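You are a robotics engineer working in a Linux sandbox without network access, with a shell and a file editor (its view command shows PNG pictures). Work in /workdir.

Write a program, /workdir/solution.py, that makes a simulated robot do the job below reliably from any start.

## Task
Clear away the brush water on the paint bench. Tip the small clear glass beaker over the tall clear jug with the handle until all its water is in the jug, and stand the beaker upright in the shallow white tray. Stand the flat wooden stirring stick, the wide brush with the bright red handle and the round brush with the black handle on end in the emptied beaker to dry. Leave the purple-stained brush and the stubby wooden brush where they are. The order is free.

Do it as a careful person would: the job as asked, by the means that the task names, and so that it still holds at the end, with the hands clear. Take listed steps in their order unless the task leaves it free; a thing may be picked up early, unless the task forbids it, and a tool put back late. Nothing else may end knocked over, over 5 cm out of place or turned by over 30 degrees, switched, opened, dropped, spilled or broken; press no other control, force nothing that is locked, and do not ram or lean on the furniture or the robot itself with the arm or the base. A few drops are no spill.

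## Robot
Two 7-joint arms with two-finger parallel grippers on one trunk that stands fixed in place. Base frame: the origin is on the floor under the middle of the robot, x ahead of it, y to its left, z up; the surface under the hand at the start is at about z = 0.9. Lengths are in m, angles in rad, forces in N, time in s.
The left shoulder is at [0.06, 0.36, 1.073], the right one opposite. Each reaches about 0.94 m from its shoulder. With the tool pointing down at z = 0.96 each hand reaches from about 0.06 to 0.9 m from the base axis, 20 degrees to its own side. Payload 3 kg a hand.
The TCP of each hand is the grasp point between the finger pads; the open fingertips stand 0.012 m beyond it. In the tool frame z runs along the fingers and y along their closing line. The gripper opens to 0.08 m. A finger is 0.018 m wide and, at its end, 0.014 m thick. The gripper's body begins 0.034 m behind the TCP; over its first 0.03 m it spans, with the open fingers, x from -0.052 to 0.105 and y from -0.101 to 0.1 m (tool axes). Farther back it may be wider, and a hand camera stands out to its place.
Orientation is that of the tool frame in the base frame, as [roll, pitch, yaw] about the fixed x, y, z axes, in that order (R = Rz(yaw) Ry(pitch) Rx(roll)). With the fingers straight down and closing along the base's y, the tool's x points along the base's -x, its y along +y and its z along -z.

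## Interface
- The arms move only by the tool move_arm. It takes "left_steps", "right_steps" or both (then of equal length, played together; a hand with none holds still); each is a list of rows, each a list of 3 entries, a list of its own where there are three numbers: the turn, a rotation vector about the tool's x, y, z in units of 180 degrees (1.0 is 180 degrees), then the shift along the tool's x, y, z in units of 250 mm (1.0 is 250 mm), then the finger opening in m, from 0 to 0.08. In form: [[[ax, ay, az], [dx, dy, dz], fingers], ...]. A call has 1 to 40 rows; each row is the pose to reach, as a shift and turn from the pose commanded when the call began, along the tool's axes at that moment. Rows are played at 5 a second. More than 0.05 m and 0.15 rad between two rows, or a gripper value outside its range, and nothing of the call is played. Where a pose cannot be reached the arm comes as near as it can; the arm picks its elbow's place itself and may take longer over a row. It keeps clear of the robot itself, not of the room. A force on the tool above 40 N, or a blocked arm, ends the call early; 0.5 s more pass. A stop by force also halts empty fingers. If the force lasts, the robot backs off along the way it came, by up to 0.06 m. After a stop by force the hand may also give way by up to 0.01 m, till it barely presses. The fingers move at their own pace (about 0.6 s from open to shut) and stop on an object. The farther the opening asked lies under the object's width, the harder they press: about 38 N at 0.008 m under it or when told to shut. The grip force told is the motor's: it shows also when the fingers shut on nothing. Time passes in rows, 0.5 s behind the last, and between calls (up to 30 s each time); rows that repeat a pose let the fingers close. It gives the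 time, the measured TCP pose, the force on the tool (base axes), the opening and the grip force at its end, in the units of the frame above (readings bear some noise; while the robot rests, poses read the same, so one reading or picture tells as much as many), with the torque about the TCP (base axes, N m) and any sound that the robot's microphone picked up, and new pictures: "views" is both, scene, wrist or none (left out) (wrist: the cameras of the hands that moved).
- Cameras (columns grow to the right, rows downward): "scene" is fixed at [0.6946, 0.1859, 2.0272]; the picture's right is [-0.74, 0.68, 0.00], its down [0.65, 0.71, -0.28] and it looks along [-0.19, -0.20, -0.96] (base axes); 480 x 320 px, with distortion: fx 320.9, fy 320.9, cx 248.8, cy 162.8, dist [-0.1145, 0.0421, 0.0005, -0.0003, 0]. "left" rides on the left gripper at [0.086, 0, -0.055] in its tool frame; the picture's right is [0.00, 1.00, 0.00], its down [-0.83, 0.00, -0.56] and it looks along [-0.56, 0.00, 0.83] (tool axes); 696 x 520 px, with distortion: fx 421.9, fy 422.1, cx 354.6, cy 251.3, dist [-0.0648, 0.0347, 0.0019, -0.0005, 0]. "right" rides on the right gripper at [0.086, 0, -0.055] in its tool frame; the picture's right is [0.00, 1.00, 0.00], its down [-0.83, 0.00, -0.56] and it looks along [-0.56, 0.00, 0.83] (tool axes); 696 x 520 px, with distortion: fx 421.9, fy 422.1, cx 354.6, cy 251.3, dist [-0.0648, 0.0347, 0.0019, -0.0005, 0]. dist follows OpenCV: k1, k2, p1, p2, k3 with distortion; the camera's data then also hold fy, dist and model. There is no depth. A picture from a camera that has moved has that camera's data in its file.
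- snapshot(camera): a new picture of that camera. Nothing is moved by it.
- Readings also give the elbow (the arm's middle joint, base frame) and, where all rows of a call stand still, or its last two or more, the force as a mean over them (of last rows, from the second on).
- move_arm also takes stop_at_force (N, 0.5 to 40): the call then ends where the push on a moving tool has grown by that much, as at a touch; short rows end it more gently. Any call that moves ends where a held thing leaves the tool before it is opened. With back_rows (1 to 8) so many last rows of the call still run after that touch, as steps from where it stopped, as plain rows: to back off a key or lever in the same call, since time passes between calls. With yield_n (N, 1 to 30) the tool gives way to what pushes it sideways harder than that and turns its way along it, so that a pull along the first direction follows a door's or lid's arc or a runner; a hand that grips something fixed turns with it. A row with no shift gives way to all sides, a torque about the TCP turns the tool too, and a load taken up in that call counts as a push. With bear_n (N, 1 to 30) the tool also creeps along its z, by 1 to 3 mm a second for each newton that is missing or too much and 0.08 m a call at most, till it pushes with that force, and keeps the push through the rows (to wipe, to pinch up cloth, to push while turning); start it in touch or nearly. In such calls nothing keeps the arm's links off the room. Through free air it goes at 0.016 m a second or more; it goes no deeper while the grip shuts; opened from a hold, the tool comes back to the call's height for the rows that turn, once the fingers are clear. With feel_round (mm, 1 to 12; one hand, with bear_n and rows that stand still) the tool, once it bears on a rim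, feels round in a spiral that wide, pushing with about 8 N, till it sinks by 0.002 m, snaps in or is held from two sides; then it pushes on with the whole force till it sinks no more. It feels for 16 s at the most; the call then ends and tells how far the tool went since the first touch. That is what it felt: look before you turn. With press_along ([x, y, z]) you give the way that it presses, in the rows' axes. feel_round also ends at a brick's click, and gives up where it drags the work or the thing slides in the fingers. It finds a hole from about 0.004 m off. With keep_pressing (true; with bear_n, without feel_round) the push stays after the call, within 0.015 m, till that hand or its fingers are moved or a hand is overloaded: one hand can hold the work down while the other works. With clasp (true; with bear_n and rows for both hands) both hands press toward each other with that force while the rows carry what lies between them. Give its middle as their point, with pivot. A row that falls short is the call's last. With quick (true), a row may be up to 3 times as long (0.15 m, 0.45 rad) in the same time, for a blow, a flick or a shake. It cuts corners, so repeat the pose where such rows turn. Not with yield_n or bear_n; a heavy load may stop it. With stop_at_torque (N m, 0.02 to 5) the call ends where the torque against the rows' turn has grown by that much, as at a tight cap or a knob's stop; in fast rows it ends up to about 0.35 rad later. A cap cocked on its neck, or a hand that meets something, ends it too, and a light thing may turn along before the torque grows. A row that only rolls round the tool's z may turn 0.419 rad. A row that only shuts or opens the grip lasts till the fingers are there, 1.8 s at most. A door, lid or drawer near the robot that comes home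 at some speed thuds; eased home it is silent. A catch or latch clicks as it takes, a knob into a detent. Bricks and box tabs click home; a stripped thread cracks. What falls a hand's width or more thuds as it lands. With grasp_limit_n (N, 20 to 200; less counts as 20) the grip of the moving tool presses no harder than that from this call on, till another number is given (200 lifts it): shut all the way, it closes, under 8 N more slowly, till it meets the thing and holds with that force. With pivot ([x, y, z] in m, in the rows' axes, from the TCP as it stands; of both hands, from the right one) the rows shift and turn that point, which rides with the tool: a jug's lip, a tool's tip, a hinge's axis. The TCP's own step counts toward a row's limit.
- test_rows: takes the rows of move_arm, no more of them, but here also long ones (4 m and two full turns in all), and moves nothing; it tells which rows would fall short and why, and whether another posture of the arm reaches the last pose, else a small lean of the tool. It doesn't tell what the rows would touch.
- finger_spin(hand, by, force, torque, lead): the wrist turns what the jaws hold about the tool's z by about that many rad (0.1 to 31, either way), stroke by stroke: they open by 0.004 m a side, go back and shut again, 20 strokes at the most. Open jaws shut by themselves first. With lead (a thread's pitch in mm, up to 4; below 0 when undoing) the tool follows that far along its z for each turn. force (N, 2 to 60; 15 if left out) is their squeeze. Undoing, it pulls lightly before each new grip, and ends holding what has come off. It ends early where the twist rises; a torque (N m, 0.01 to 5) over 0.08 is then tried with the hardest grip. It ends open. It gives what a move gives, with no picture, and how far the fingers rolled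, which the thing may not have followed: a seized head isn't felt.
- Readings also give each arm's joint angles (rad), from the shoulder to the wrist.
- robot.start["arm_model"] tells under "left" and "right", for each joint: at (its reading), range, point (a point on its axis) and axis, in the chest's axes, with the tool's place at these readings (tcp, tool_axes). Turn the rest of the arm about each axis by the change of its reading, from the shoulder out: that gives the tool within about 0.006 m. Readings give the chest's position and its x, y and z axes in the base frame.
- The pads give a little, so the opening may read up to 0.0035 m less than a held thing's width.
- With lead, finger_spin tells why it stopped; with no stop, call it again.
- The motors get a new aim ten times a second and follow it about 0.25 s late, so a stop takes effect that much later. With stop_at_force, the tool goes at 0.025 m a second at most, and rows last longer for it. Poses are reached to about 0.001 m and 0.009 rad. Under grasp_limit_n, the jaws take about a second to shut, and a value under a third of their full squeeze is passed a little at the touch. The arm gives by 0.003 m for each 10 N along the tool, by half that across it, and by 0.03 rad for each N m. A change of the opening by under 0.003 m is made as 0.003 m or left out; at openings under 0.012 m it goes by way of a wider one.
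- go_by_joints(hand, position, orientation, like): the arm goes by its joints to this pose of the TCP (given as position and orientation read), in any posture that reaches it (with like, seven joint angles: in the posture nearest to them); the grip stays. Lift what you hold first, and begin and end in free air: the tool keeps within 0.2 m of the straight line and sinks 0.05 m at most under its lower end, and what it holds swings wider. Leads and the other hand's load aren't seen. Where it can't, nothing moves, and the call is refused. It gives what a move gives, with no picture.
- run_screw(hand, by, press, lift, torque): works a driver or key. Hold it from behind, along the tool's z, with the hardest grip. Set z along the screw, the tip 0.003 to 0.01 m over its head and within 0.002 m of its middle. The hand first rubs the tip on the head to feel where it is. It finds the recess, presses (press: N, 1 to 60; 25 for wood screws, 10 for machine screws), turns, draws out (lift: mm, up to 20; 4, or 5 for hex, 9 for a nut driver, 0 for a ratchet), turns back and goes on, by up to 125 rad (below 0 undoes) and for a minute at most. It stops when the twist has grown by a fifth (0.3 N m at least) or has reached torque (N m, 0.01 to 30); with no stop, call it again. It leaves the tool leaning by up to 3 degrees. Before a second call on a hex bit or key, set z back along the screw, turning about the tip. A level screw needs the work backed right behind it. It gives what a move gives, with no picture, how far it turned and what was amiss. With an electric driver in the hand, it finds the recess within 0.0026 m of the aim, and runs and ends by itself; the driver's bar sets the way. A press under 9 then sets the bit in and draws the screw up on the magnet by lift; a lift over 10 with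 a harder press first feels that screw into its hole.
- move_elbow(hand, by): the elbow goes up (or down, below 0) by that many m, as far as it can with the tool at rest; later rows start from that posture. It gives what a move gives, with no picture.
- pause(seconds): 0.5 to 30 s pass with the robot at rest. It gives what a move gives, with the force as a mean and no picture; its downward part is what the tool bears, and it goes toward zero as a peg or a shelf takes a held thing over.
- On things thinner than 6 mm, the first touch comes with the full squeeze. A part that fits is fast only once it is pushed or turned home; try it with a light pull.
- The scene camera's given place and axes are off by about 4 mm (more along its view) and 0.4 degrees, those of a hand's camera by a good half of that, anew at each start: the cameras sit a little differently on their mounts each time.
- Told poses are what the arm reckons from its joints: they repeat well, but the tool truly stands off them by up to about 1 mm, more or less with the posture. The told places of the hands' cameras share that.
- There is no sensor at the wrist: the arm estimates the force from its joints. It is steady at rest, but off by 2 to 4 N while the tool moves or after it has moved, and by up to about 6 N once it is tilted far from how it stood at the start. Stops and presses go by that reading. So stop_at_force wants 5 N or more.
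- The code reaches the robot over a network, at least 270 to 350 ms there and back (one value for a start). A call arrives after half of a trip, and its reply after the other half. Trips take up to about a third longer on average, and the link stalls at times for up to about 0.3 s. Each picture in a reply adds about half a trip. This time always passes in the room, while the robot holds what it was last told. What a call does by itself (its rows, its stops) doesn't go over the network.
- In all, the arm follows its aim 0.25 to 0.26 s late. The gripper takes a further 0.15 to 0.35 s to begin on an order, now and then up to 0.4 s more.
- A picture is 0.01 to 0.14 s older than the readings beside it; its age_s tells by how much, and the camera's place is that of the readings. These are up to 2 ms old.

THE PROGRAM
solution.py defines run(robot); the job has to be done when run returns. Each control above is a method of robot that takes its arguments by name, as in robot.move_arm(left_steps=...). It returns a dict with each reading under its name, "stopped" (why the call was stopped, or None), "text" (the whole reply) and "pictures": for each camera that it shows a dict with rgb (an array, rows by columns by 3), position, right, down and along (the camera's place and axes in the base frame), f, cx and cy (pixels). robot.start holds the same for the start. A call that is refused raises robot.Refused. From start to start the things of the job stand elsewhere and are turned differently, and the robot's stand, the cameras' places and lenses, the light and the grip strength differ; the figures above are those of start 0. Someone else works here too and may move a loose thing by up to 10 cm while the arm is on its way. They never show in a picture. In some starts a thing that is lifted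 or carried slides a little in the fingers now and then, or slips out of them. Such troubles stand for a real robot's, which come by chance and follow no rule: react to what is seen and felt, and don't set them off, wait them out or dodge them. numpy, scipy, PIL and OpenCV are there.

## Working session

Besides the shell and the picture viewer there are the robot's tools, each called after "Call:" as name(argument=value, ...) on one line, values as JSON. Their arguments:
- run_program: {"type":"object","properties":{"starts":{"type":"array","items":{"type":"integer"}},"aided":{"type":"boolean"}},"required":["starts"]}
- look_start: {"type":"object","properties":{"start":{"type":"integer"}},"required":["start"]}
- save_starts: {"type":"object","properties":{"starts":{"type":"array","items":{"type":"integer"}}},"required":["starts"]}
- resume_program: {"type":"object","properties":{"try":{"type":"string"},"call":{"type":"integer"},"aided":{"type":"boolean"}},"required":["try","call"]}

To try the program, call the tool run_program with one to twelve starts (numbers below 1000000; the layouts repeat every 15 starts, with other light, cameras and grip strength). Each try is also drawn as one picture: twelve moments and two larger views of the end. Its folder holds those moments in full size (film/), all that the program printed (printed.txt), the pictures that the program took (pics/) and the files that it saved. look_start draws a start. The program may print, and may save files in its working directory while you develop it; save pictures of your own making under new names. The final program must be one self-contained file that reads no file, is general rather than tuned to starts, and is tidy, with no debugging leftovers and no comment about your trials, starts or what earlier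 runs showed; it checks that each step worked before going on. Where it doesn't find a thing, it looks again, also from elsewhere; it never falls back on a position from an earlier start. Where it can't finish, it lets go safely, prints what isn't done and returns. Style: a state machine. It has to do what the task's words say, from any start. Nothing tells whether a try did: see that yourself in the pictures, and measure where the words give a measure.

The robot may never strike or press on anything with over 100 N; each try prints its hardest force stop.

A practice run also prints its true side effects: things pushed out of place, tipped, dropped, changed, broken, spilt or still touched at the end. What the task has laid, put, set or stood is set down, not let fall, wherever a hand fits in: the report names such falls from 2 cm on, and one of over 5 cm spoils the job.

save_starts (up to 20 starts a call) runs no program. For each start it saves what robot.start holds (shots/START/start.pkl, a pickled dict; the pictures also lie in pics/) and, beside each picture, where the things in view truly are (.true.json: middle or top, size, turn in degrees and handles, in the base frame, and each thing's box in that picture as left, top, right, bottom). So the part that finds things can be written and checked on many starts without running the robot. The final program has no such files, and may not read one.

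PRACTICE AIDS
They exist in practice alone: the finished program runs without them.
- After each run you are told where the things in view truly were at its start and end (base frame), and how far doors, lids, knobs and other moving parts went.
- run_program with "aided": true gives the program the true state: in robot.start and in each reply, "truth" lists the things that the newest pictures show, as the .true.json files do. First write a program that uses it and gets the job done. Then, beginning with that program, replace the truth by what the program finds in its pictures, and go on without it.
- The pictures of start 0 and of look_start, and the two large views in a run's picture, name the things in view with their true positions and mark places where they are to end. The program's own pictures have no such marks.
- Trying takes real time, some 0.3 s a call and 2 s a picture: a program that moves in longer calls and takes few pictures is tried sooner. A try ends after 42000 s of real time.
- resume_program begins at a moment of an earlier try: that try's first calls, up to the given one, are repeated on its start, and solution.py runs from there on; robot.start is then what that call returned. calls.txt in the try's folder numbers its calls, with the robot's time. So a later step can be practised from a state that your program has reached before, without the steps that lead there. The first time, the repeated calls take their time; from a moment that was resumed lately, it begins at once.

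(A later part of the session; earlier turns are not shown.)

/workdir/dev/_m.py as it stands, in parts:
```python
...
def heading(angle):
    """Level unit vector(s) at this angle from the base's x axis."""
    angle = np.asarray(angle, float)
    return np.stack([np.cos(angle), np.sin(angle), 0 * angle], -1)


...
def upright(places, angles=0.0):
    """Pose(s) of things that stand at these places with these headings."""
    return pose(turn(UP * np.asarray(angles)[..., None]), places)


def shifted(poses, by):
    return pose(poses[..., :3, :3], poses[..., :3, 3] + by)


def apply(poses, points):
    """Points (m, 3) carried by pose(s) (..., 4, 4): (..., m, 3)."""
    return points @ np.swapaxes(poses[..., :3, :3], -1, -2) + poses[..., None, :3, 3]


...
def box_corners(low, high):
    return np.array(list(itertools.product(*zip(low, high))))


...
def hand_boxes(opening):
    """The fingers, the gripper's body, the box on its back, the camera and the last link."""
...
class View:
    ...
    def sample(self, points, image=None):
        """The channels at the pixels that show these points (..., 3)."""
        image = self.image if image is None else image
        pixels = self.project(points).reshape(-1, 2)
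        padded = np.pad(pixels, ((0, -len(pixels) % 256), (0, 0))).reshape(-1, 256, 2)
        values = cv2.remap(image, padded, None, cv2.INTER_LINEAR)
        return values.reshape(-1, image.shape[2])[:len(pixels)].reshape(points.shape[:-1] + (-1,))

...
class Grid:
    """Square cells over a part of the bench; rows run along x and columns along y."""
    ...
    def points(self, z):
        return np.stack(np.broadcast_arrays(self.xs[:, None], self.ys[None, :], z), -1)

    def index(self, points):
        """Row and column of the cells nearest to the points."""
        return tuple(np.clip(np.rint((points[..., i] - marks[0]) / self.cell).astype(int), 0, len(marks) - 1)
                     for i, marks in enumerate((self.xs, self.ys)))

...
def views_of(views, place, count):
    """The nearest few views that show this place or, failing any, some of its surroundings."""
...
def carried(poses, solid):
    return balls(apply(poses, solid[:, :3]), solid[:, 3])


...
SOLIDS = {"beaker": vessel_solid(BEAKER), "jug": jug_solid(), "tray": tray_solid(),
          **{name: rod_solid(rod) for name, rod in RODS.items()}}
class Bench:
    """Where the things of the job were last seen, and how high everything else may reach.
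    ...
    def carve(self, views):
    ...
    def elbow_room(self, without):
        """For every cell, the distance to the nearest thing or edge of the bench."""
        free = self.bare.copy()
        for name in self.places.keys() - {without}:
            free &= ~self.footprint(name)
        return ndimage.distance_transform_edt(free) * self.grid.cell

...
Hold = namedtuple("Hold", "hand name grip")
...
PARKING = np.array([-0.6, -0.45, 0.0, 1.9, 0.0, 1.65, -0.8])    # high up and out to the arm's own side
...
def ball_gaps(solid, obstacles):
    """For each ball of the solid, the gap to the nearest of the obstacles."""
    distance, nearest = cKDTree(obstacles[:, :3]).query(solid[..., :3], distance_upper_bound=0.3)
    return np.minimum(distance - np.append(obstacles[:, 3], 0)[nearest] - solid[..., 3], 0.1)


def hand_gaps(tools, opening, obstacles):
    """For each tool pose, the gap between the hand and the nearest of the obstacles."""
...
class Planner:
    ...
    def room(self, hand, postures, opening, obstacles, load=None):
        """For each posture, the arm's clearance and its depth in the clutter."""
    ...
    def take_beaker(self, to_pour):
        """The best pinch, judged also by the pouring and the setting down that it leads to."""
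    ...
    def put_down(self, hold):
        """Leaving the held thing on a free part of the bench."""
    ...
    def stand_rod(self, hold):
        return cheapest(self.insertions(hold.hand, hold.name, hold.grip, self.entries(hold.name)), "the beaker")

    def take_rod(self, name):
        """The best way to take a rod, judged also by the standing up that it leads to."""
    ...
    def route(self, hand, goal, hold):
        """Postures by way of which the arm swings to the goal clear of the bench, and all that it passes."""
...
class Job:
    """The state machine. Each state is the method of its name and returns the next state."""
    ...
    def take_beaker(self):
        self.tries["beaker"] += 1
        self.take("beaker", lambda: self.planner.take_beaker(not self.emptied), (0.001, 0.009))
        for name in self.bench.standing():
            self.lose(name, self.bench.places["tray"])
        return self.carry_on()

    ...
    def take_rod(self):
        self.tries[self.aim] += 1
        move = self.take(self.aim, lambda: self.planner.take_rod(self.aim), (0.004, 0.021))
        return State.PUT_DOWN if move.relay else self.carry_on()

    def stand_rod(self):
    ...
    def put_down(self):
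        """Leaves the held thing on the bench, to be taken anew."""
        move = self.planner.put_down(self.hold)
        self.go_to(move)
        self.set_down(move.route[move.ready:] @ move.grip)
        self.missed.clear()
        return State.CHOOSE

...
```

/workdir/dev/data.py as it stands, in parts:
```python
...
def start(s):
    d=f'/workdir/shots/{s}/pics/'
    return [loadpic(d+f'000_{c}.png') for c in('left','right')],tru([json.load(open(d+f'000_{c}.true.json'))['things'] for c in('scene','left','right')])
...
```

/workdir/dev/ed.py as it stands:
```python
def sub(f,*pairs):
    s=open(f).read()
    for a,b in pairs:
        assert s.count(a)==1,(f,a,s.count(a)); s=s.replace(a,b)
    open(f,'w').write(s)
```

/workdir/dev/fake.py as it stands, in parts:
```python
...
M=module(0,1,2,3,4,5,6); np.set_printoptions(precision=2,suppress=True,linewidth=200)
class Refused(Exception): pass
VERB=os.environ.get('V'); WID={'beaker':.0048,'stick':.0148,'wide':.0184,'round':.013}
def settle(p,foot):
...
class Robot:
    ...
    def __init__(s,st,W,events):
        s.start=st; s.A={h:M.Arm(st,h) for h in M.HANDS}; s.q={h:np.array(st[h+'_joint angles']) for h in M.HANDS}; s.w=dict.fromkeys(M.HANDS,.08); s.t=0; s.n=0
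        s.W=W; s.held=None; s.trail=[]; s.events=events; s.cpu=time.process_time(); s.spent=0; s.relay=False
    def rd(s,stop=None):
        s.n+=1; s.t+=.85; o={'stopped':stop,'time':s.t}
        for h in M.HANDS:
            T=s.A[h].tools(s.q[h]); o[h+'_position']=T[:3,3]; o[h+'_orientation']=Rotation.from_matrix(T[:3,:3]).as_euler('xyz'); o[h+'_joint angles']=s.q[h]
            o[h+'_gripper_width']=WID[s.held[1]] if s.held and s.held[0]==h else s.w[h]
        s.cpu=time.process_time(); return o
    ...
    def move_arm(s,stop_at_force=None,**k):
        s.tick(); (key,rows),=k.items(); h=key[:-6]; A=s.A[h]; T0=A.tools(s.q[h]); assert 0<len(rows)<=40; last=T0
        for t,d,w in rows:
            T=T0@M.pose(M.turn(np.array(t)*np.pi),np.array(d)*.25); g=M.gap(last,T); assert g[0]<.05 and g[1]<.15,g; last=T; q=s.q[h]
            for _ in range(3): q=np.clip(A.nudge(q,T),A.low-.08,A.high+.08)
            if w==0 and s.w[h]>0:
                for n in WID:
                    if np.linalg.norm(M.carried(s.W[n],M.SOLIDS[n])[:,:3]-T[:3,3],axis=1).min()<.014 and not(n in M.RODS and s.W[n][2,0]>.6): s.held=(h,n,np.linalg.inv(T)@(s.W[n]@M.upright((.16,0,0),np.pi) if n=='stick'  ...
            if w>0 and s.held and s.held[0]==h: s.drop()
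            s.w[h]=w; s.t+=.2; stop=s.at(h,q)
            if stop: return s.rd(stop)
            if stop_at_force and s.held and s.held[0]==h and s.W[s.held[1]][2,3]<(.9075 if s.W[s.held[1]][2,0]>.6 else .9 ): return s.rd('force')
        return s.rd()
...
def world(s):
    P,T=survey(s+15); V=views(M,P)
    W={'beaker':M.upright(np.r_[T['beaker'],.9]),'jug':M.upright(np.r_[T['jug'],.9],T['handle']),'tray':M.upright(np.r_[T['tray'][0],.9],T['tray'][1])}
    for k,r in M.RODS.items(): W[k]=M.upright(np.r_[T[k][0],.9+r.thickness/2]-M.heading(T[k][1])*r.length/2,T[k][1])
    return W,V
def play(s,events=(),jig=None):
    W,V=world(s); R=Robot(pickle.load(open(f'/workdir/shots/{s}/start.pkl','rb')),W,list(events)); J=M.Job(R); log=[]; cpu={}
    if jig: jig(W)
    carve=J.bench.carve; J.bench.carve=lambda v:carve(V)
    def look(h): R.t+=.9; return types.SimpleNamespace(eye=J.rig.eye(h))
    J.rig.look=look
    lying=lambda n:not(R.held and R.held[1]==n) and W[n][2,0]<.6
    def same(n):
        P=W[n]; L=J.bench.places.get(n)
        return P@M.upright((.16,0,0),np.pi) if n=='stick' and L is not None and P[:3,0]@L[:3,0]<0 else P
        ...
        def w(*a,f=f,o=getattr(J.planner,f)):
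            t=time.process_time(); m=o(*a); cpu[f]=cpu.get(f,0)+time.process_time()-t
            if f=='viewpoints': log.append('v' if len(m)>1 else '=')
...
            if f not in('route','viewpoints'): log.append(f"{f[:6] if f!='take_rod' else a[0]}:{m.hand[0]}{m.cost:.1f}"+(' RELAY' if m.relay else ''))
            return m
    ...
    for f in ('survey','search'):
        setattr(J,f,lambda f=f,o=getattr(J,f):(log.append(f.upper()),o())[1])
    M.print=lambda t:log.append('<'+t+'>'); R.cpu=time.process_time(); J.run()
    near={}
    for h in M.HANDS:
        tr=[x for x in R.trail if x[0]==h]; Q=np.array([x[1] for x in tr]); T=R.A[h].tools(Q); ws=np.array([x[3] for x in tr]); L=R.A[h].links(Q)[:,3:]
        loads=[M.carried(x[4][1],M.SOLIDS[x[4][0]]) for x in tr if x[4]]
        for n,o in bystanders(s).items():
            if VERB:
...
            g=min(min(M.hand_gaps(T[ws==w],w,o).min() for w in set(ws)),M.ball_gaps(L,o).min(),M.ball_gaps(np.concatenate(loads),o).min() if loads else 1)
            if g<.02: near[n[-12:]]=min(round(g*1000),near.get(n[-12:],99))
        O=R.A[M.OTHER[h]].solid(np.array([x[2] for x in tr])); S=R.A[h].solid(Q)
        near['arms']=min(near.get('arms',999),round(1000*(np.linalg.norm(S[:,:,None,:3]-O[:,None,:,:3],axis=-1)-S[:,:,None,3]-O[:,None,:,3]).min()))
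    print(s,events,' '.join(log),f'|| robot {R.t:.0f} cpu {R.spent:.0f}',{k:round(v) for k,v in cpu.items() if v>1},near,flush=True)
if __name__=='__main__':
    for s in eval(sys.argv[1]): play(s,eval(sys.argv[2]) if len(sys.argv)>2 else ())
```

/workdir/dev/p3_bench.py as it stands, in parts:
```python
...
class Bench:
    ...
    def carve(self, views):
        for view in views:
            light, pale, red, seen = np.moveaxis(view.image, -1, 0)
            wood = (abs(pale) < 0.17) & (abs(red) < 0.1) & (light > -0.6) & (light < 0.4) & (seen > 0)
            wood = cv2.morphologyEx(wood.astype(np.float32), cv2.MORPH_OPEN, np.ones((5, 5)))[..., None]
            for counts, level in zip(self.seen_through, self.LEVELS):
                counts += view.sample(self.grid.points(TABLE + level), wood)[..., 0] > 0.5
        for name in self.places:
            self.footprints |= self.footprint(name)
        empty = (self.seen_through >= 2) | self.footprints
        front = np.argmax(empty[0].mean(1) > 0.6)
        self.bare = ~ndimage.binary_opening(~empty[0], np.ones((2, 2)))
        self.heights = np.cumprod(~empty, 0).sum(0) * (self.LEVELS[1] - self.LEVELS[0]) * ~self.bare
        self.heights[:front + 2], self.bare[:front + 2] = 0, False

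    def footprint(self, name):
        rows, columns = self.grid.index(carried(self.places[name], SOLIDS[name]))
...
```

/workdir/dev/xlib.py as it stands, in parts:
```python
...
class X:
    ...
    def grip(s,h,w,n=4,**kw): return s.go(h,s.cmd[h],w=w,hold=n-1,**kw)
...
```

```bash
cd /workdir/dev; python3 - <<'EOF'
from ed import sub
sub('fake.py',
("s.held=(h,n,np.linalg.inv(T)@s.W[n])","s.held=(h,n,np.linalg.inv(T)@(s.W[n]@M.upright((.16,0,0),np.pi) if n=='stick' and np.linalg.norm(s.W[n][:3,3]-T[:3,3])<.075 and not s.relay else s.W[n]))"),
("s.mark=None","s.relay=False"),
("            elif f!='route': log","            if f=='take_rod': R.relay=m.relay\n            if f not in('route','viewpoints'): log"),
("""            g=min(min(M.hand_gaps""","""            if VERB:
                for i in range(len(T)):
                    g=M.hand_gaps(T[i:i+1],ws[i],o)[0]; gl=M.ball_gaps(M.carried(tr[i][4][1],M.SOLIDS[tr[i][4][0]]),o).min() if tr[i][4] else 1
                    if min(g,gl)<.008: print('  ',n,h,i,round(g*1000),round(gl*1000),T[i,:3,3],ws[i],tr[i][4] and tr[i][4][0])
            g=min(min(M.hand_gaps"""),
("WID={","VERB=os.environ.get('V'); WID={"))
EOF
export OMP_NUM_THREADS=1; V=1 python3 fake.py '[7,2,3]' > /tmp/f1.txt 2>&1 & (sleep 3; V=1 python3 fake.py '[10,9,13]' > /tmp/f2.txt 2>&1); wait; cat /tmp/f1.txt /tmp/f2.txt
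```

```text
   nearly spent red tube right 555 6 1000 [ 0.53 -0.5   0.93] 0.034 None
   nearly spent red tube right 556 2 1000 [ 0.53 -0.5   0.93] 0.034 None
   nearly spent red tube right 557 0 1000 [ 0.53 -0.5   0.92] 0.034 None
   nearly spent red tube right 558 0 1000 [ 0.53 -0.5   0.92] 0.034 None
   nearly spent red tube right 559 0 1000 [ 0.53 -0.5   0.92] 0.034 None
7 () SURVEY take_b:r4.2 pour:r1.3 v place_:r1.1 v stick:l1.1 stand_:l0.7 v v = wide:r2.8 stand_:r2.0 v v = round:r2.0 stand_:r1.7 = v = <The job is done.> || robot 269 cpu 13 {'take_beaker': 2, 'viewpoints': 4, 'take_rod': 4, 'stand_rod': 1} {'ent red tube': 0, 'arms': 32}
2 () SURVEY take_b:r7.0 pour:r2.9 v place_:r2.6 v stick:l1.3 stand_:l0.7 v v = wide:r2.5 stand_:r2.0 v v = round:l3.4 stand_:l2.7 v v = <The job is done.> || robot 294 cpu 19 {'take_beaker': 2, 'viewpoints': 5, 'take_rod': 9, 'stand_rod': 2} {'arms': 55}
3 () SURVEY take_b:r4.3 pour:r2.2 v place_:r0.8 v stick:l1.0 stand_:l0.6 v v = wide:r3.0 stand_:r2.1 v v = round:l3.8 stand_:l2.3 v v = <The job is done.> || robot 299 cpu 15 {'take_beaker': 2, 'viewpoints': 4, 'take_rod': 6, 'stand_rod': 2} {'arms': 37, 't green tube': 17}
   nearly spent green tube right 417 6 1000 [ 0.52 -0.29  0.94] 0.034 None
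   nearly spent green tube right 418 3 1000 [ 0.52 -0.3   0.93] 0.034 None
   nearly spent green tube right 419 0 1000 [ 0.52 -0.3   0.93] 0.034 None
   nearly spent green tube right 420 0 1000 [ 0.52 -0.3   0.93] 0.034 None
   nearly spent green tube right 421 0 1000 [ 0.52 -0.3   0.92] 0.034 None
   nearly spent green tube right 422 0 1000 [ 0.52 -0.3   0.92] 0.034 None
   nearly spent green tube right 423 0 1000 [ 0.52 -0.3   0.92] 0.034 None
   nearly spent green tube right 424 6 17 [ 0.52 -0.3   0.92] 0.013 round
   nearly spent green tube right 425 6 17 [ 0.52 -0.3   0.92] 0.013 round
   nearly spent green tube right 426 6 17 [ 0.52 -0.3   0.92] 0.013 round
   nearly spent green tube right 427 6 17 [ 0.52 -0.3   0.92] 0.013 round
10 () SURVEY take_b:r6.7 pour:r3.1 v place_:r2.1 v stick:l1.0 stand_:l0.7 v v = wide:l8.9 stand_:l2.5 v v = round:r2.1 stand_:r1.7 v v = <The job is done.> || robot 277 cpu 14 {'take_beaker': 2, 'viewpoints': 5, 'take_rod': 4, 'stand_rod': 2} {'ent red tube': 18, 't green tube': 0, 'arms': 32}
9 () SURVEY take_b:r6.3 pour:r3.1 v place_:r2.1 v stick:l1.0 stand_:l0.7 v v = wide:r2.5 stand_:r2.0 v v = round:l3.5 stand_:l2.7 v v = <The job is done.> || robot 293 cpu 15 {'take_beaker': 2, 'viewpoints': 4, 'take_rod': 7, 'stand_rod': 1} {'arms': 39, 't green tube': 17, 'llow wax tin': 17}
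13 () SURVEY take_b:r4.8 pour:r2.8 v place_:r0.9 v stick:l1.4 stand_:l0.8 v v = wide:r2.6 stand_:r2.1 v v = round:r2.2 stand_:r1.8 = v = <The job is done.> || robot 290 cpu 16 {'take_beaker': 4, 'viewpoints': 4, 'take_rod': 5, 'stand_rod': 1} {'arms': 47}
```

```bash
cd /workdir/dev; cat > t13.py <<'EOF'
from fake import *
out=[]
for s in (7,10,6,14):
    W,V=world(s); R=Robot(pickle.load(open(f'/workdir/shots/{s}/start.pkl','rb')),W,[]); J=M.Job(R)
    J.bench.places.update(W); J.bench.carve(V); J.bench.places['beaker']=M.upright(np.r_[W['tray'][:2,3],.904])
    m=J.planner.take_rod('round'); T=m.route[2]@m.grip; c=T[:3,3]
    g=M.Grid(((c[0]-.1,c[0]+.14),(c[1]-.12,c[1]+.12)),.0005); v=M.views_of(V,c,1)[0]
    im=np.ascontiguousarray(v.sample(g.points(.907),v.rgb.astype(np.float32))[...,::-1]).astype(np.uint8)
    H=J.bench.heights[J.bench.grid.index(g.points(0))]
    for lv,col in((0,(255,0,0)),(.03,(0,0,255))):
        cv2.drawContours(im,cv2.findContours((H>lv).astype(np.uint8),cv2.RETR_LIST,cv2.CHAIN_APPROX_NONE)[0],-1,col,1)
    for l,h in M.hand_boxes(M.AJAR)[:5]:
        r,cc=g.index(M.apply(T,M.box_corners(l,h))); cv2.polylines(im,[cv2.convexHull(np.c_[cc,r].astype(np.int32))],True,(0,255,0),1)
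    out.append(im[:480,:480]); print(s,m.hand,m.cost,m.grip[:3,3],m.grip[:3,2])
cv2.imwrite('/workdir/work/a.png',np.hstack(out))
EOF
python3 t13.py
```

```text
7 right 1.5900415159744852 [0.17 0.   0.01] [-0.42  0.   -0.91]
10 right 1.2751396203019474 [0.17 0.   0.01] [-0.42  0.   -0.91]
6 right 2.6120564052171336 [0.16 0.   0.01] [-0.14  0.   -0.99]
14 right 2.8363677190444 [0.16 0.   0.01] [-0.14  0.   -0.99]
```

View /workdir/work/a.png

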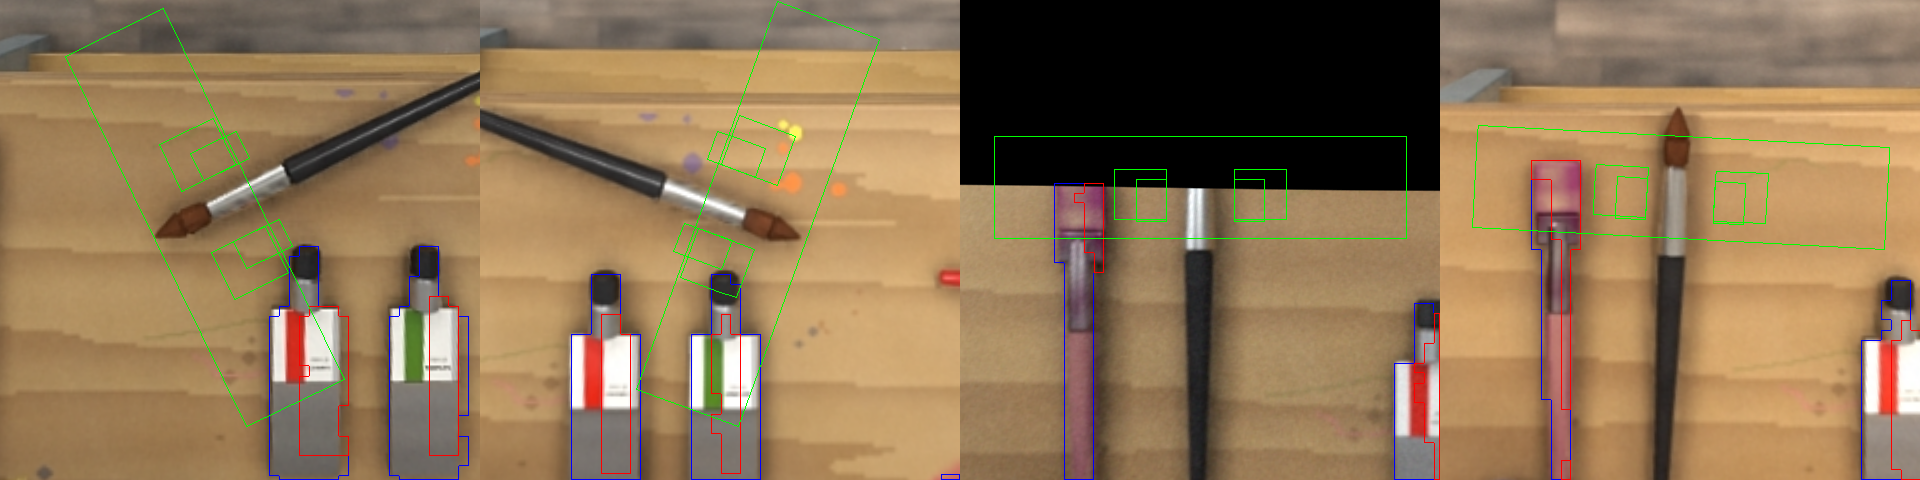

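```bash
cd /workdir/dev; python3 - <<'EOF'
from ed import sub
sub('p3_bench.py',
("""        self.heights[:front + 2], self.bare[:front + 2] = 0, False
""","""        self.heights[:front + 2], self.bare[:front + 2] = 0, False
        self.heights = np.maximum(self.heights, np.minimum(ndimage.maximum_filter(self.heights, 3), 0.009))
"""))
EOF
python3 t13.py; export OMP_NUM_THREADS=1; python3 fake.py 'range(0,8)' > /tmp/f1.txt 2>&1 & (sleep 3; python3 fake.py 'range(8,15)' > /tmp/f2.txt 2>&1); wait; cat /tmp/f1.txt /tmp/f2.txt
```

```text
7 right 1.9938386900453118 [0.17 0.   0.01] [-0.42  0.   -0.91]
10 right 1.2751396203019474 [0.17 0.   0.01] [-0.42  0.   -0.91]
6 right 2.6120564052171336 [0.16 0.   0.01] [-0.14  0.   -0.99]
14 right 2.8363677190444 [0.16 0.   0.01] [-0.14  0.   -0.99]
0 () SURVEY take_b:r4.7 pour:r2.6 v place_:r0.8 v stick:l1.0 stand_:l0.6 v v = wide:r2.6 stand_:r2.0 v v = round:r1.9 stand_:r1.7 = v = <The job is done.> || robot 268 cpu 13 {'take_beaker': 2, 'viewpoints': 3, 'take_rod': 6, 'stand_rod': 1} {'arms': 40}
1 () SURVEY take_b:r9.1 pour:r1.5 v place_:r5.5 v stick:l1.3 stand_:l0.7 v v = wide:l3.6 stand_:l2.5 v v = round:r5.0 stand_:r3.7 v v = <The job is done.> || robot 297 cpu 14 {'viewpoints': 4, 'take_rod': 7, 'stand_rod': 1} {'arms': 48}
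2 () SURVEY take_b:r7.0 pour:r2.9 v place_:r2.6 v stick:l1.3 stand_:l0.7 v v = wide:r2.5 stand_:r2.0 v v = round:l3.4 stand_:l2.7 v v = <The job is done.> || robot 291 cpu 16 {'take_beaker': 1, 'viewpoints': 4, 'take_rod': 7, 'stand_rod': 1} {'arms': 55}
3 () SURVEY take_b:r4.3 pour:r2.2 v place_:r0.8 v stick:l1.0 stand_:l0.6 v v = wide:r3.0 stand_:r2.1 v v = round:l3.8 stand_:l2.3 v v = <The job is done.> || robot 299 cpu 15 {'take_beaker': 2, 'viewpoints': 4, 'take_rod': 6, 'stand_rod': 2} {'arms': 37, 't green tube': 17}
4 () SURVEY take_b:r5.0 pour:r2.9 v place_:r0.9 v stick:l1.0 stand_:l0.6 v v = wide:l13.2 RELAY put_do:l0.8 wide:r5.8 stand_:r4.1 v v = round:r2.4 stand_:r1.9 v v = <The job is done.> || robot 323 cpu 15 {'take_beaker': 2, 'viewpoints': 4, 'take_rod': 5, 'stand_rod': 1} {'arms': 55}
5 () SURVEY take_b:l5.6 pour:l2.4 v place_:l1.5 v stick:l1.2 stand_:l0.7 v v = wide:r4.3 stand_:r2.4 v v = round:l3.5 stand_:l2.3 v v = <The job is done.> || robot 302 cpu 19 {'take_beaker': 3, 'viewpoints': 4, 'take_rod': 7, 'stand_rod': 2} {'arms': 33, 't green tube': 17}
6 () SURVEY take_b:r4.5 pour:r1.1 v place_:r1.4 v stick:l2.3 stand_:l0.9 v v = wide:r12.6 RELAY put_do:r2.1 wide:r2.8 stand_:r2.0 v v = round:r3.5 stand_:r2.4 = v = <The job is done.> || robot 310 cpu 13 {'take_beaker': 2, 'viewpoints': 3, 'take_rod': 4, 'stand_rod': 1} {'tained brush': 11, 'arms': 32}
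7 () SURVEY take_b:r4.2 pour:r1.3 v place_:r1.1 v stick:l1.1 stand_:l0.7 v v = wide:r2.8 stand_:r2.0 v v = round:r2.4 stand_:r1.7 = v = <The job is done.> || robot 269 cpu 13 {'take_beaker': 2, 'viewpoints': 4, 'take_rod': 4, 'stand_rod': 1} {'ent red tube': 0, 'arms': 32}
8 () SURVEY take_b:r4.6 pour:r2.7 v place_:r0.7 v stick:l0.9 stand_:l0.6 v v = wide:r3.5 stand_:r2.2 v v = round:l3.4 stand_:l2.0 v v = <The job is done.> || robot 285 cpu 20 {'take_beaker': 2, 'viewpoints': 4, 'take_rod': 10, 'stand_rod': 2} {'arms': 25}
9 () SURVEY take_b:r6.3 pour:r3.1 v place_:r2.1 v stick:l1.0 stand_:l0.7 v v = wide:r2.5 stand_:r2.0 v v = round:l3.5 stand_:l2.7 v v = <The job is done.> || robot 293 cpu 15 {'take_beaker': 2, 'viewpoints': 4, 'take_rod': 7, 'stand_rod': 1} {'arms': 39, 't green tube': 17, 'llow wax tin': 17}
10 () SURVEY take_b:r6.7 pour:r3.1 v place_:r2.1 v stick:l1.0 stand_:l0.7 v v = wide:l8.9 stand_:l2.5 v v = round:r2.1 stand_:r1.7 v v = <The job is done.> || robot 275 cpu 13 {'take_beaker': 1, 'viewpoints': 4, 'take_rod': 4, 'stand_rod': 2} {'ent red tube': 18, 't green tube': 0, 'arms': 32}
11 () SURVEY take_b:r3.9 pour:r1.0 v place_:r0.9 v stick:l1.3 stand_:l0.7 v v = wide:r2.7 stand_:r2.0 v v = round:r1.8 stand_:r1.7 = v = <The job is done.> || robot 279 cpu 13 {'take_beaker': 2, 'viewpoints': 4, 'take_rod': 5, 'stand_rod': 1} {'arms': 31}
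12 () SURVEY take_b:l4.4 pour:l1.5 v place_:l1.2 v stick:l4.8 stand_:l0.7 v v = wide:r3.1 stand_:r2.4 v v = round:l4.0 stand_:l2.3 v v = <The job is done.> || robot 295 cpu 21 {'take_beaker': 4, 'viewpoints': 5, 'take_rod': 9, 'stand_rod': 2} {'arms': 45, 't green tube': 17}
13 () SURVEY take_b:r4.8 pour:r2.8 v place_:r0.9 v stick:l1.4 stand_:l0.8 v v = wide:r2.6 stand_:r2.1 v v = round:r2.2 stand_:r1.8 = v = <The job is done.> || robot 290 cpu 16 {'take_beaker': 4, 'viewpoints': 4, 'take_rod': 5, 'stand_rod': 1} {'arms': 47}
14 () SURVEY take_b:l5.1 pour:l1.2 v place_:l1.8 v stick:r13.0 RELAY put_do:r0.3 stick:r1.5 stand_:r1.3 v v = wide:r3.1 stand_:r2.6 = v = round:r3.8 stand_:r2.4 = v = <The job is done.> || robot 301 cpu 16 {'take_beaker': 3, 'viewpoints': 3, 'take_rod': 7, 'stand_rod': 1} {'tained brush': 12, 'arms': 43}
```

```bash
cd /workdir/dev; export OMP_NUM_THREADS=1; cat > t14.py <<'EOF'
from fake import *
E=[[('move','beaker',.15,(-.07,-.05))],[('move','beaker',.02,(.0,-.06))],[('move','jug',.12,(-.05,.08))],[('move','tray',.2,(-.02,.09))],
[('move','stick',.15,(.06,.05))],[('move','wide',.012,(.0,-.05))],[('slip','stick',.04)],[('slip','wide',.2)],[('slip','round',.05),('slip','round',.15)],[('slip','beaker',.015)]]
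k=int(sys.argv[1])
for i,e in list(enumerate(E))[k::2]: play([0,7,11][i%3],e)
EOF
python3 t14.py 0 > /tmp/f1.txt 2>&1 & (sleep 3; python3 t14.py 1 > /tmp/f2.txt 2>&1); wait; cat /tmp/f1.txt /tmp/f2.txt
```

```text
0 [('move', 'beaker', 0.15, (-0.07, -0.05))] SURVEY take_b:r4.7 take_b:r5.1 pour:r2.8 v place_:r1.0 v stick:l1.0 stand_:l0.6 v v = wide:r2.6 stand_:r2.0 v v = round:r1.9 stand_:r1.7 = v = <The job is done.> || robot 274 cpu 16 {'take_beaker': 3, 'viewpoints': 4, 'take_rod': 6, 'stand_rod': 1} {'arms': 40}
11 [('move', 'jug', 0.12, (-0.05, 0.08))] SURVEY take_b:r3.9 pour:r1.0 v pour:r1.6 v place_:r1.5 v stick:l1.2 stand_:l0.7 <STAND_ROD: the left arm has no clear way> stand_:l0.7 <STAND_ROD: the left arm has no clear way> stand_:l0.7 <STAND_ROD: the left arm has no clear way> put_do:l2.1 <PUT_DOWN: the left arm has no clear way> stand_:l0.7 <STAND_ROD: the left arm has no clear way> stand_:l0.7 <STAND_ROD: the left arm has no clear way> stand_:l0.7 <STAND_ROD: the left arm has no clear way> put_do:l2.1 <PUT_DOWN: the left arm has no clear way> stand_:l0.7 <STAND_ROD: the left arm has no clear way> stand_:l0.7 <STAND_ROD: the left arm has no clear way> stand_:l0.7 <STAND_ROD: the left arm has no clear way> put_do:l2.1 <PUT_DOWN: the left arm has no clear way> stand_:l0.7 <STAND_ROD: the left arm has no clear way> stand_:l0.7 <STAND_ROD: the left arm has no clear way> stand_:l0.7 <STAND_ROD: the left arm has no clear way> put_do:l2.1 <PUT_DOWN: the left arm has no clear way> stand_:l0.7 <STAND_ROD: the left arm has no clear way> stand_:l0.7 <STAND_ROD: the left arm has no clear way> stand_:l0.7 <STAND_ROD: the left arm has no clear way> put_do:l2.1 <PUT_DOWN: the left arm has no clear way> stand_:l0.7 <STAND_ROD: the left arm has no clear way> stand_:l0.7 <STAND_ROD: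 the left arm has no clear way> stand_:l0.7 <STAND_ROD: the left arm has no clear way> put_do:l2.1 <PUT_DOWN: the left arm has no clear way> stand_:l0.7 <STAND_ROD: the left arm has no clear way> put_do:l2.1 <FINISH: the left arm has no clear way> <Not done: the stirring stick is not seen to stand in the beaker; the wide red brush is not seen to stand in the beaker; the round black brush is not seen to stand in the beaker> || robot 152 cpu 7 {'take_beaker': 2, 'viewpoints': 2, 'take_rod': 2, 'stand_rod': 10, 'put_down': 1} {'arms': 29}
7 [('move', 'stick', 0.15, (0.06, 0.05))] SURVEY take_b:r4.2 pour:r1.3 v place_:r1.1 v stick:l1.1 stick:l0.8 stand_:l0.7 v v = wide:r2.8 stand_:r2.0 v v = round:r2.4 stand_:r1.7 = v = <The job is done.> || robot 274 cpu 15 {'take_beaker': 2, 'viewpoints': 4, 'take_rod': 6, 'stand_rod': 1} {'ent red tube': 0, 'arms': 32}
0 [('slip', 'stick', 0.04)] SURVEY take_b:r4.7 pour:r2.6 v place_:r0.8 v stick:l1.0 <TAKE_ROD: the left hand did not get there: the held thing left the tool> SEARCH stick:l1.0 stand_:l0.6 v v = wide:r2.6 stand_:r2.0 v v = round:r1.9 stand_:r1.7 = v = <The job is done.> || robot 303 cpu 16 {'take_beaker': 2, 'viewpoints': 4, 'take_rod': 7, 'stand_rod': 1} {'arms': 40}
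11 [('slip', 'round', 0.05), ('slip', 'round', 0.15)] SURVEY take_b:r3.9 pour:r1.0 v place_:r0.9 v stick:l1.3 stand_:l0.7 v v = wide:r2.7 stand_:r2.0 v v = round:r1.8 <TAKE_ROD: the right hand did not get there: the held thing left the tool> SEARCH round:r2.0 stand_:r1.7 <STAND_ROD: the right hand did not get there: the held thing left the tool> SEARCH <TAKE_ROD: there is no clear way to take the round black brush> <TAKE_ROD: there is no clear way to take the round black brush> <TAKE_ROD: there is no clear way to take the round black brush> <TAKE_ROD: there is no clear way to take the round black brush> <Not done: the round black brush is not seen to stand in the beaker> || robot 312 cpu 18 {'take_beaker': 2, 'viewpoints': 4, 'take_rod': 7, 'stand_rod': 1} {'arms': 31}
7 [('move', 'beaker', 0.02, (0.0, -0.06))] SURVEY take_b:r4.2 <TAKE_BEAKER: the fingers did not close on the beaker> take_b:r4.3 take_b:r4.3 pour:r1.4 v place_:r1.1 v stick:l1.1 stand_:l0.7 v v = wide:r2.8 stand_:r2.0 v v = round:r2.4 stand_:r1.7 = v = <The job is done.> || robot 292 cpu 17 {'take_beaker': 5, 'viewpoints': 4, 'take_rod': 4, 'stand_rod': 1} {'ent red tube': 0, 'wringer': 19, 'arms': 32}
0 [('move', 'tray', 0.2, (-0.02, 0.09))] SURVEY take_b:r4.7 pour:r2.6 v place_:r0.8 v place_:r2.6 = stick:l1.1 stand_:l0.7 v v = wide:r2.9 stand_:r2.0 v v = round:r2.0 stand_:r1.8 = v = <The job is done.> || robot 278 cpu 14 {'take_beaker': 2, 'viewpoints': 4, 'take_rod': 6, 'stand_rod': 1} {'arms': 28}
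11 [('move', 'wide', 0.012, (0.0, -0.05))] SURVEY take_b:r3.9 pour:r1.0 v place_:r0.9 v stick:l1.3 stand_:l0.7 v v = wide:r2.7 <TAKE_ROD: the fingers did not close on the wide> wide:l3.7 wide:r2.8 stand_:r2.1 v v = round:r1.8 stand_:r1.7 = v = <The job is done.> || robot 306 cpu 19 {'take_beaker': 2, 'viewpoints': 4, 'take_rod': 11, 'stand_rod': 1} {'arms': 31}
7 [('slip', 'wide', 0.2)] SURVEY take_b:r4.2 pour:r1.3 v place_:r1.1 v stick:l1.1 stand_:l0.7 v v = wide:r2.8 stand_:r2.0 v v = round:r2.4 stand_:r1.7 = v = <The job is done.> || robot 269 cpu 13 {'take_beaker': 2, 'viewpoints': 4, 'take_rod': 4, 'stand_rod': 1} {'ent red tube': 0, 'arms': 32}
0 [('slip', 'beaker', 0.015)] SURVEY take_b:r4.7 <TAKE_BEAKER: the right hand did not get there: the held thing left the tool> SEARCH take_b:r4.8 pour:r2.9 v place_:r0.7 v stick:l1.0 stand_:l0.6 v v = wide:r2.6 stand_:r2.0 v v = round:r1.9 stand_:r1.7 = v = <The job is done.> || robot 300 cpu 16 {'take_beaker': 3, 'viewpoints': 4, 'take_rod': 6, 'stand_rod': 1} {'arms': 40}
```

```bash
cd /workdir/dev; cat > t15.py <<'EOF'
from fake import *
# random displacements: can the thing be taken, and is there a way in and out?
def free(W,J,n,P):
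    pts=M.carried(P,M.SOLIDS[n]); room=J.bench.elbow_room(n)[J.bench.grid.index(pts)]
    return room.min()>.001
def test(s,rng,N):
    W,V=world(s); R=Robot(pickle.load(open(f'/workdir/shots/{s}/start.pkl','rb')),W,[]); J=M.Job(R); J.bench.places.update(W); J.bench.carve(V); out=[]
    for k in range(N):
        J.bench.places=dict(W); n=['beaker','stick','wide','round','jug'][k%5]
        for _ in range(200):
            P=M.shifted(W[n],M.heading(rng.uniform(0,7))*rng.uniform(.03,.1))
            if free(W,J,n,P): break
        else: continue
        J.bench.places[n]=P
        for a in ([n] if n!='jug' else ['beaker','stick','wide']):
            J.hold=None; save=dict(J.bench.places); R.q={h:M.PARKING.copy() for h in M.HANDS}; J.rig.reading=R.rd(); step='plan'
            try:
                if a!='beaker': J.bench.places['beaker']=M.upright(np.r_[W['tray'][:2,3],.904])
                m=J.planner.take_beaker(True) if a=='beaker' else J.planner.take_rod(a); step='in'
                J.planner.route(m.hand,m.postures[0],None); R.q[m.hand]=m.postures[-1]; R.w[m.hand]=.015; J.rig.reading=R.rd(); step='next'
                if a!='beaker':
                    hold=M.Hold(m.hand,a,m.grip); del J.bench.places[a]; e=J.planner.put_down(hold) if m.relay else J.planner.stand_rod(hold); step='out'; J.planner.route(m.hand,e.postures[0],hold)
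                out.append(f'{a[0]}{m.cost:.0f}'+'R'*m.relay)
            except M.Trouble as e: out.append(f'[{n}>{a} {step} {P[:2,3]}]'); FAIL.append((s,n,a,P))
            R.w=dict.fromkeys(M.HANDS,.034); J.bench.places=save
    print(s,' '.join(out),flush=True)
FAIL=[]
if __name__=='__main__':
    for s in eval(sys.argv[1]): test(s,np.random.default_rng(s),10)
    pickle.dump(FAIL,open(f'/tmp/fail{s%2}.pkl','wb'))
EOF
export OMP_NUM_THREADS=1; timeout 550 python3 t15.py 'range(0,15,2)' > /tmp/f1.txt 2>&1 & (sleep 3; timeout 550 python3 t15.py 'range(1,15,2)' > /tmp/f2.txt 2>&1); wait; cat /tmp/f1.txt /tmp/f2.txt
```

```text
0 b5 s1 w2 r1 b5 s1 w2 b5 s1 w2 r2 b5 s1 w2
2 b7 s1 [wide>wide plan [ 0.68 -0.06]] r2 b7 s1 w2 b7 s1 w2 r2 b6 s1 w2
4 b5 s1 w16R r1 b5 s1 w13R b5 s1 w18R r2 b5 s1 w12R
6 b5 s2 w14R r2 b5 s1 w8 b5 [stick>stick plan [0.66 0.  ]] w4 r4 b6 s2 w2
8 b5 s1 [wide>wide plan [ 0.68 -0.17]] r3 b4 s13R w7 b5 s1 w3 r2 b5 s3 w7
10 b7 s1 w13R r1 b6 s1 [jug>wide plan [ 0.67 -0.08]] b6 s1 w5 r1 b7 s1 w5
12 b5 [stick>stick plan [0.69 0.04]] w2 r3 b5 s5 w2 b5 s9 w2 r4 b5 s5 w2
14 b6 s1 w2 r4 b6 s3 w2 b5 s1 w2 r3 b6 s6 w2
1 b10 s4 w2 r5 b9 s1 w2 b10 s3 w2 r10 [jug>beaker plan [ 0.82 -0.08]] s1 w2
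3 b4 s1 w3 r2 b4 s1 w1 b4 s5 w1 r2 b4 s1 w3
5 b6 s7 w3 r14R b5 s1 w3 b6 s1 w2 r5 b5 s1 w3
7 b4 s1 w2 r2 b5 s1 w2 b4 s1 w2 r2 b5 s1 w2
9 b6 s1 w2 r2 b6 s1 w3 b6 s1 w2 r3 b6 s1 w3
11 b5 s1 w1 r3 b6 s1 w2 b4 s1 w2 r2 b5 s1 w2
13 b5 s1 [wide>wide plan [ 0.52 -0.04]] r2 b5 s1 w1 b5 s1 [wide>wide plan [ 0.53 -0.04]] r2 b5 s1 w1
```

```bash
cd /workdir/dev; cat > t16.py <<'EOF'
from fake import *
F=pickle.load(open('/tmp/fail0.pkl','rb'))+pickle.load(open('/tmp/fail1.pkl','rb')); pickle.dump(F,open('fails.pkl','wb')); out=[]
for s,n,a,P in F:
    W,V=world(s); B=M.Bench(); B.places.update(W); B.carve(V); W[n]=P; c=M.carried(W[a],M.SOLIDS[a]).mean(0)
    g=M.Grid(((c[0]-.2,c[0]+.2),(c[1]-.2,c[1]+.2)),.001); H=B.heights[B.grid.index(g.points(0))]
    im=np.dstack([255-H*1400]*3).astype(np.uint8)[:400,:400].copy()
    for k,col in zip(W,((255,0,0),(255,128,0),(200,0,200),(0,180,180),(0,0,255),(0,100,0))):
        if k=='beaker' and a!='beaker': continue
        for b in M.carried(W[k],M.SOLIDS[k]): cv2.circle(im,(int((b[1]-g.ys[0])*1000),int((b[0]-g.xs[0])*1000)),max(int(b[3]*1000),1),col,-1)
    cv2.putText(im,f'{s} {n}>{a}',(5,20),0,.7,(0,0,0),2); out.append(im)
out+=[out[0]*0]*(-len(out)%4)
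cv2.imwrite('/workdir/work/a.png',np.vstack([np.hstack(out[i:i+4]) for i in range(0,len(out),4)]))
EOF
python3 t16.py
```

```text
(no output)
```

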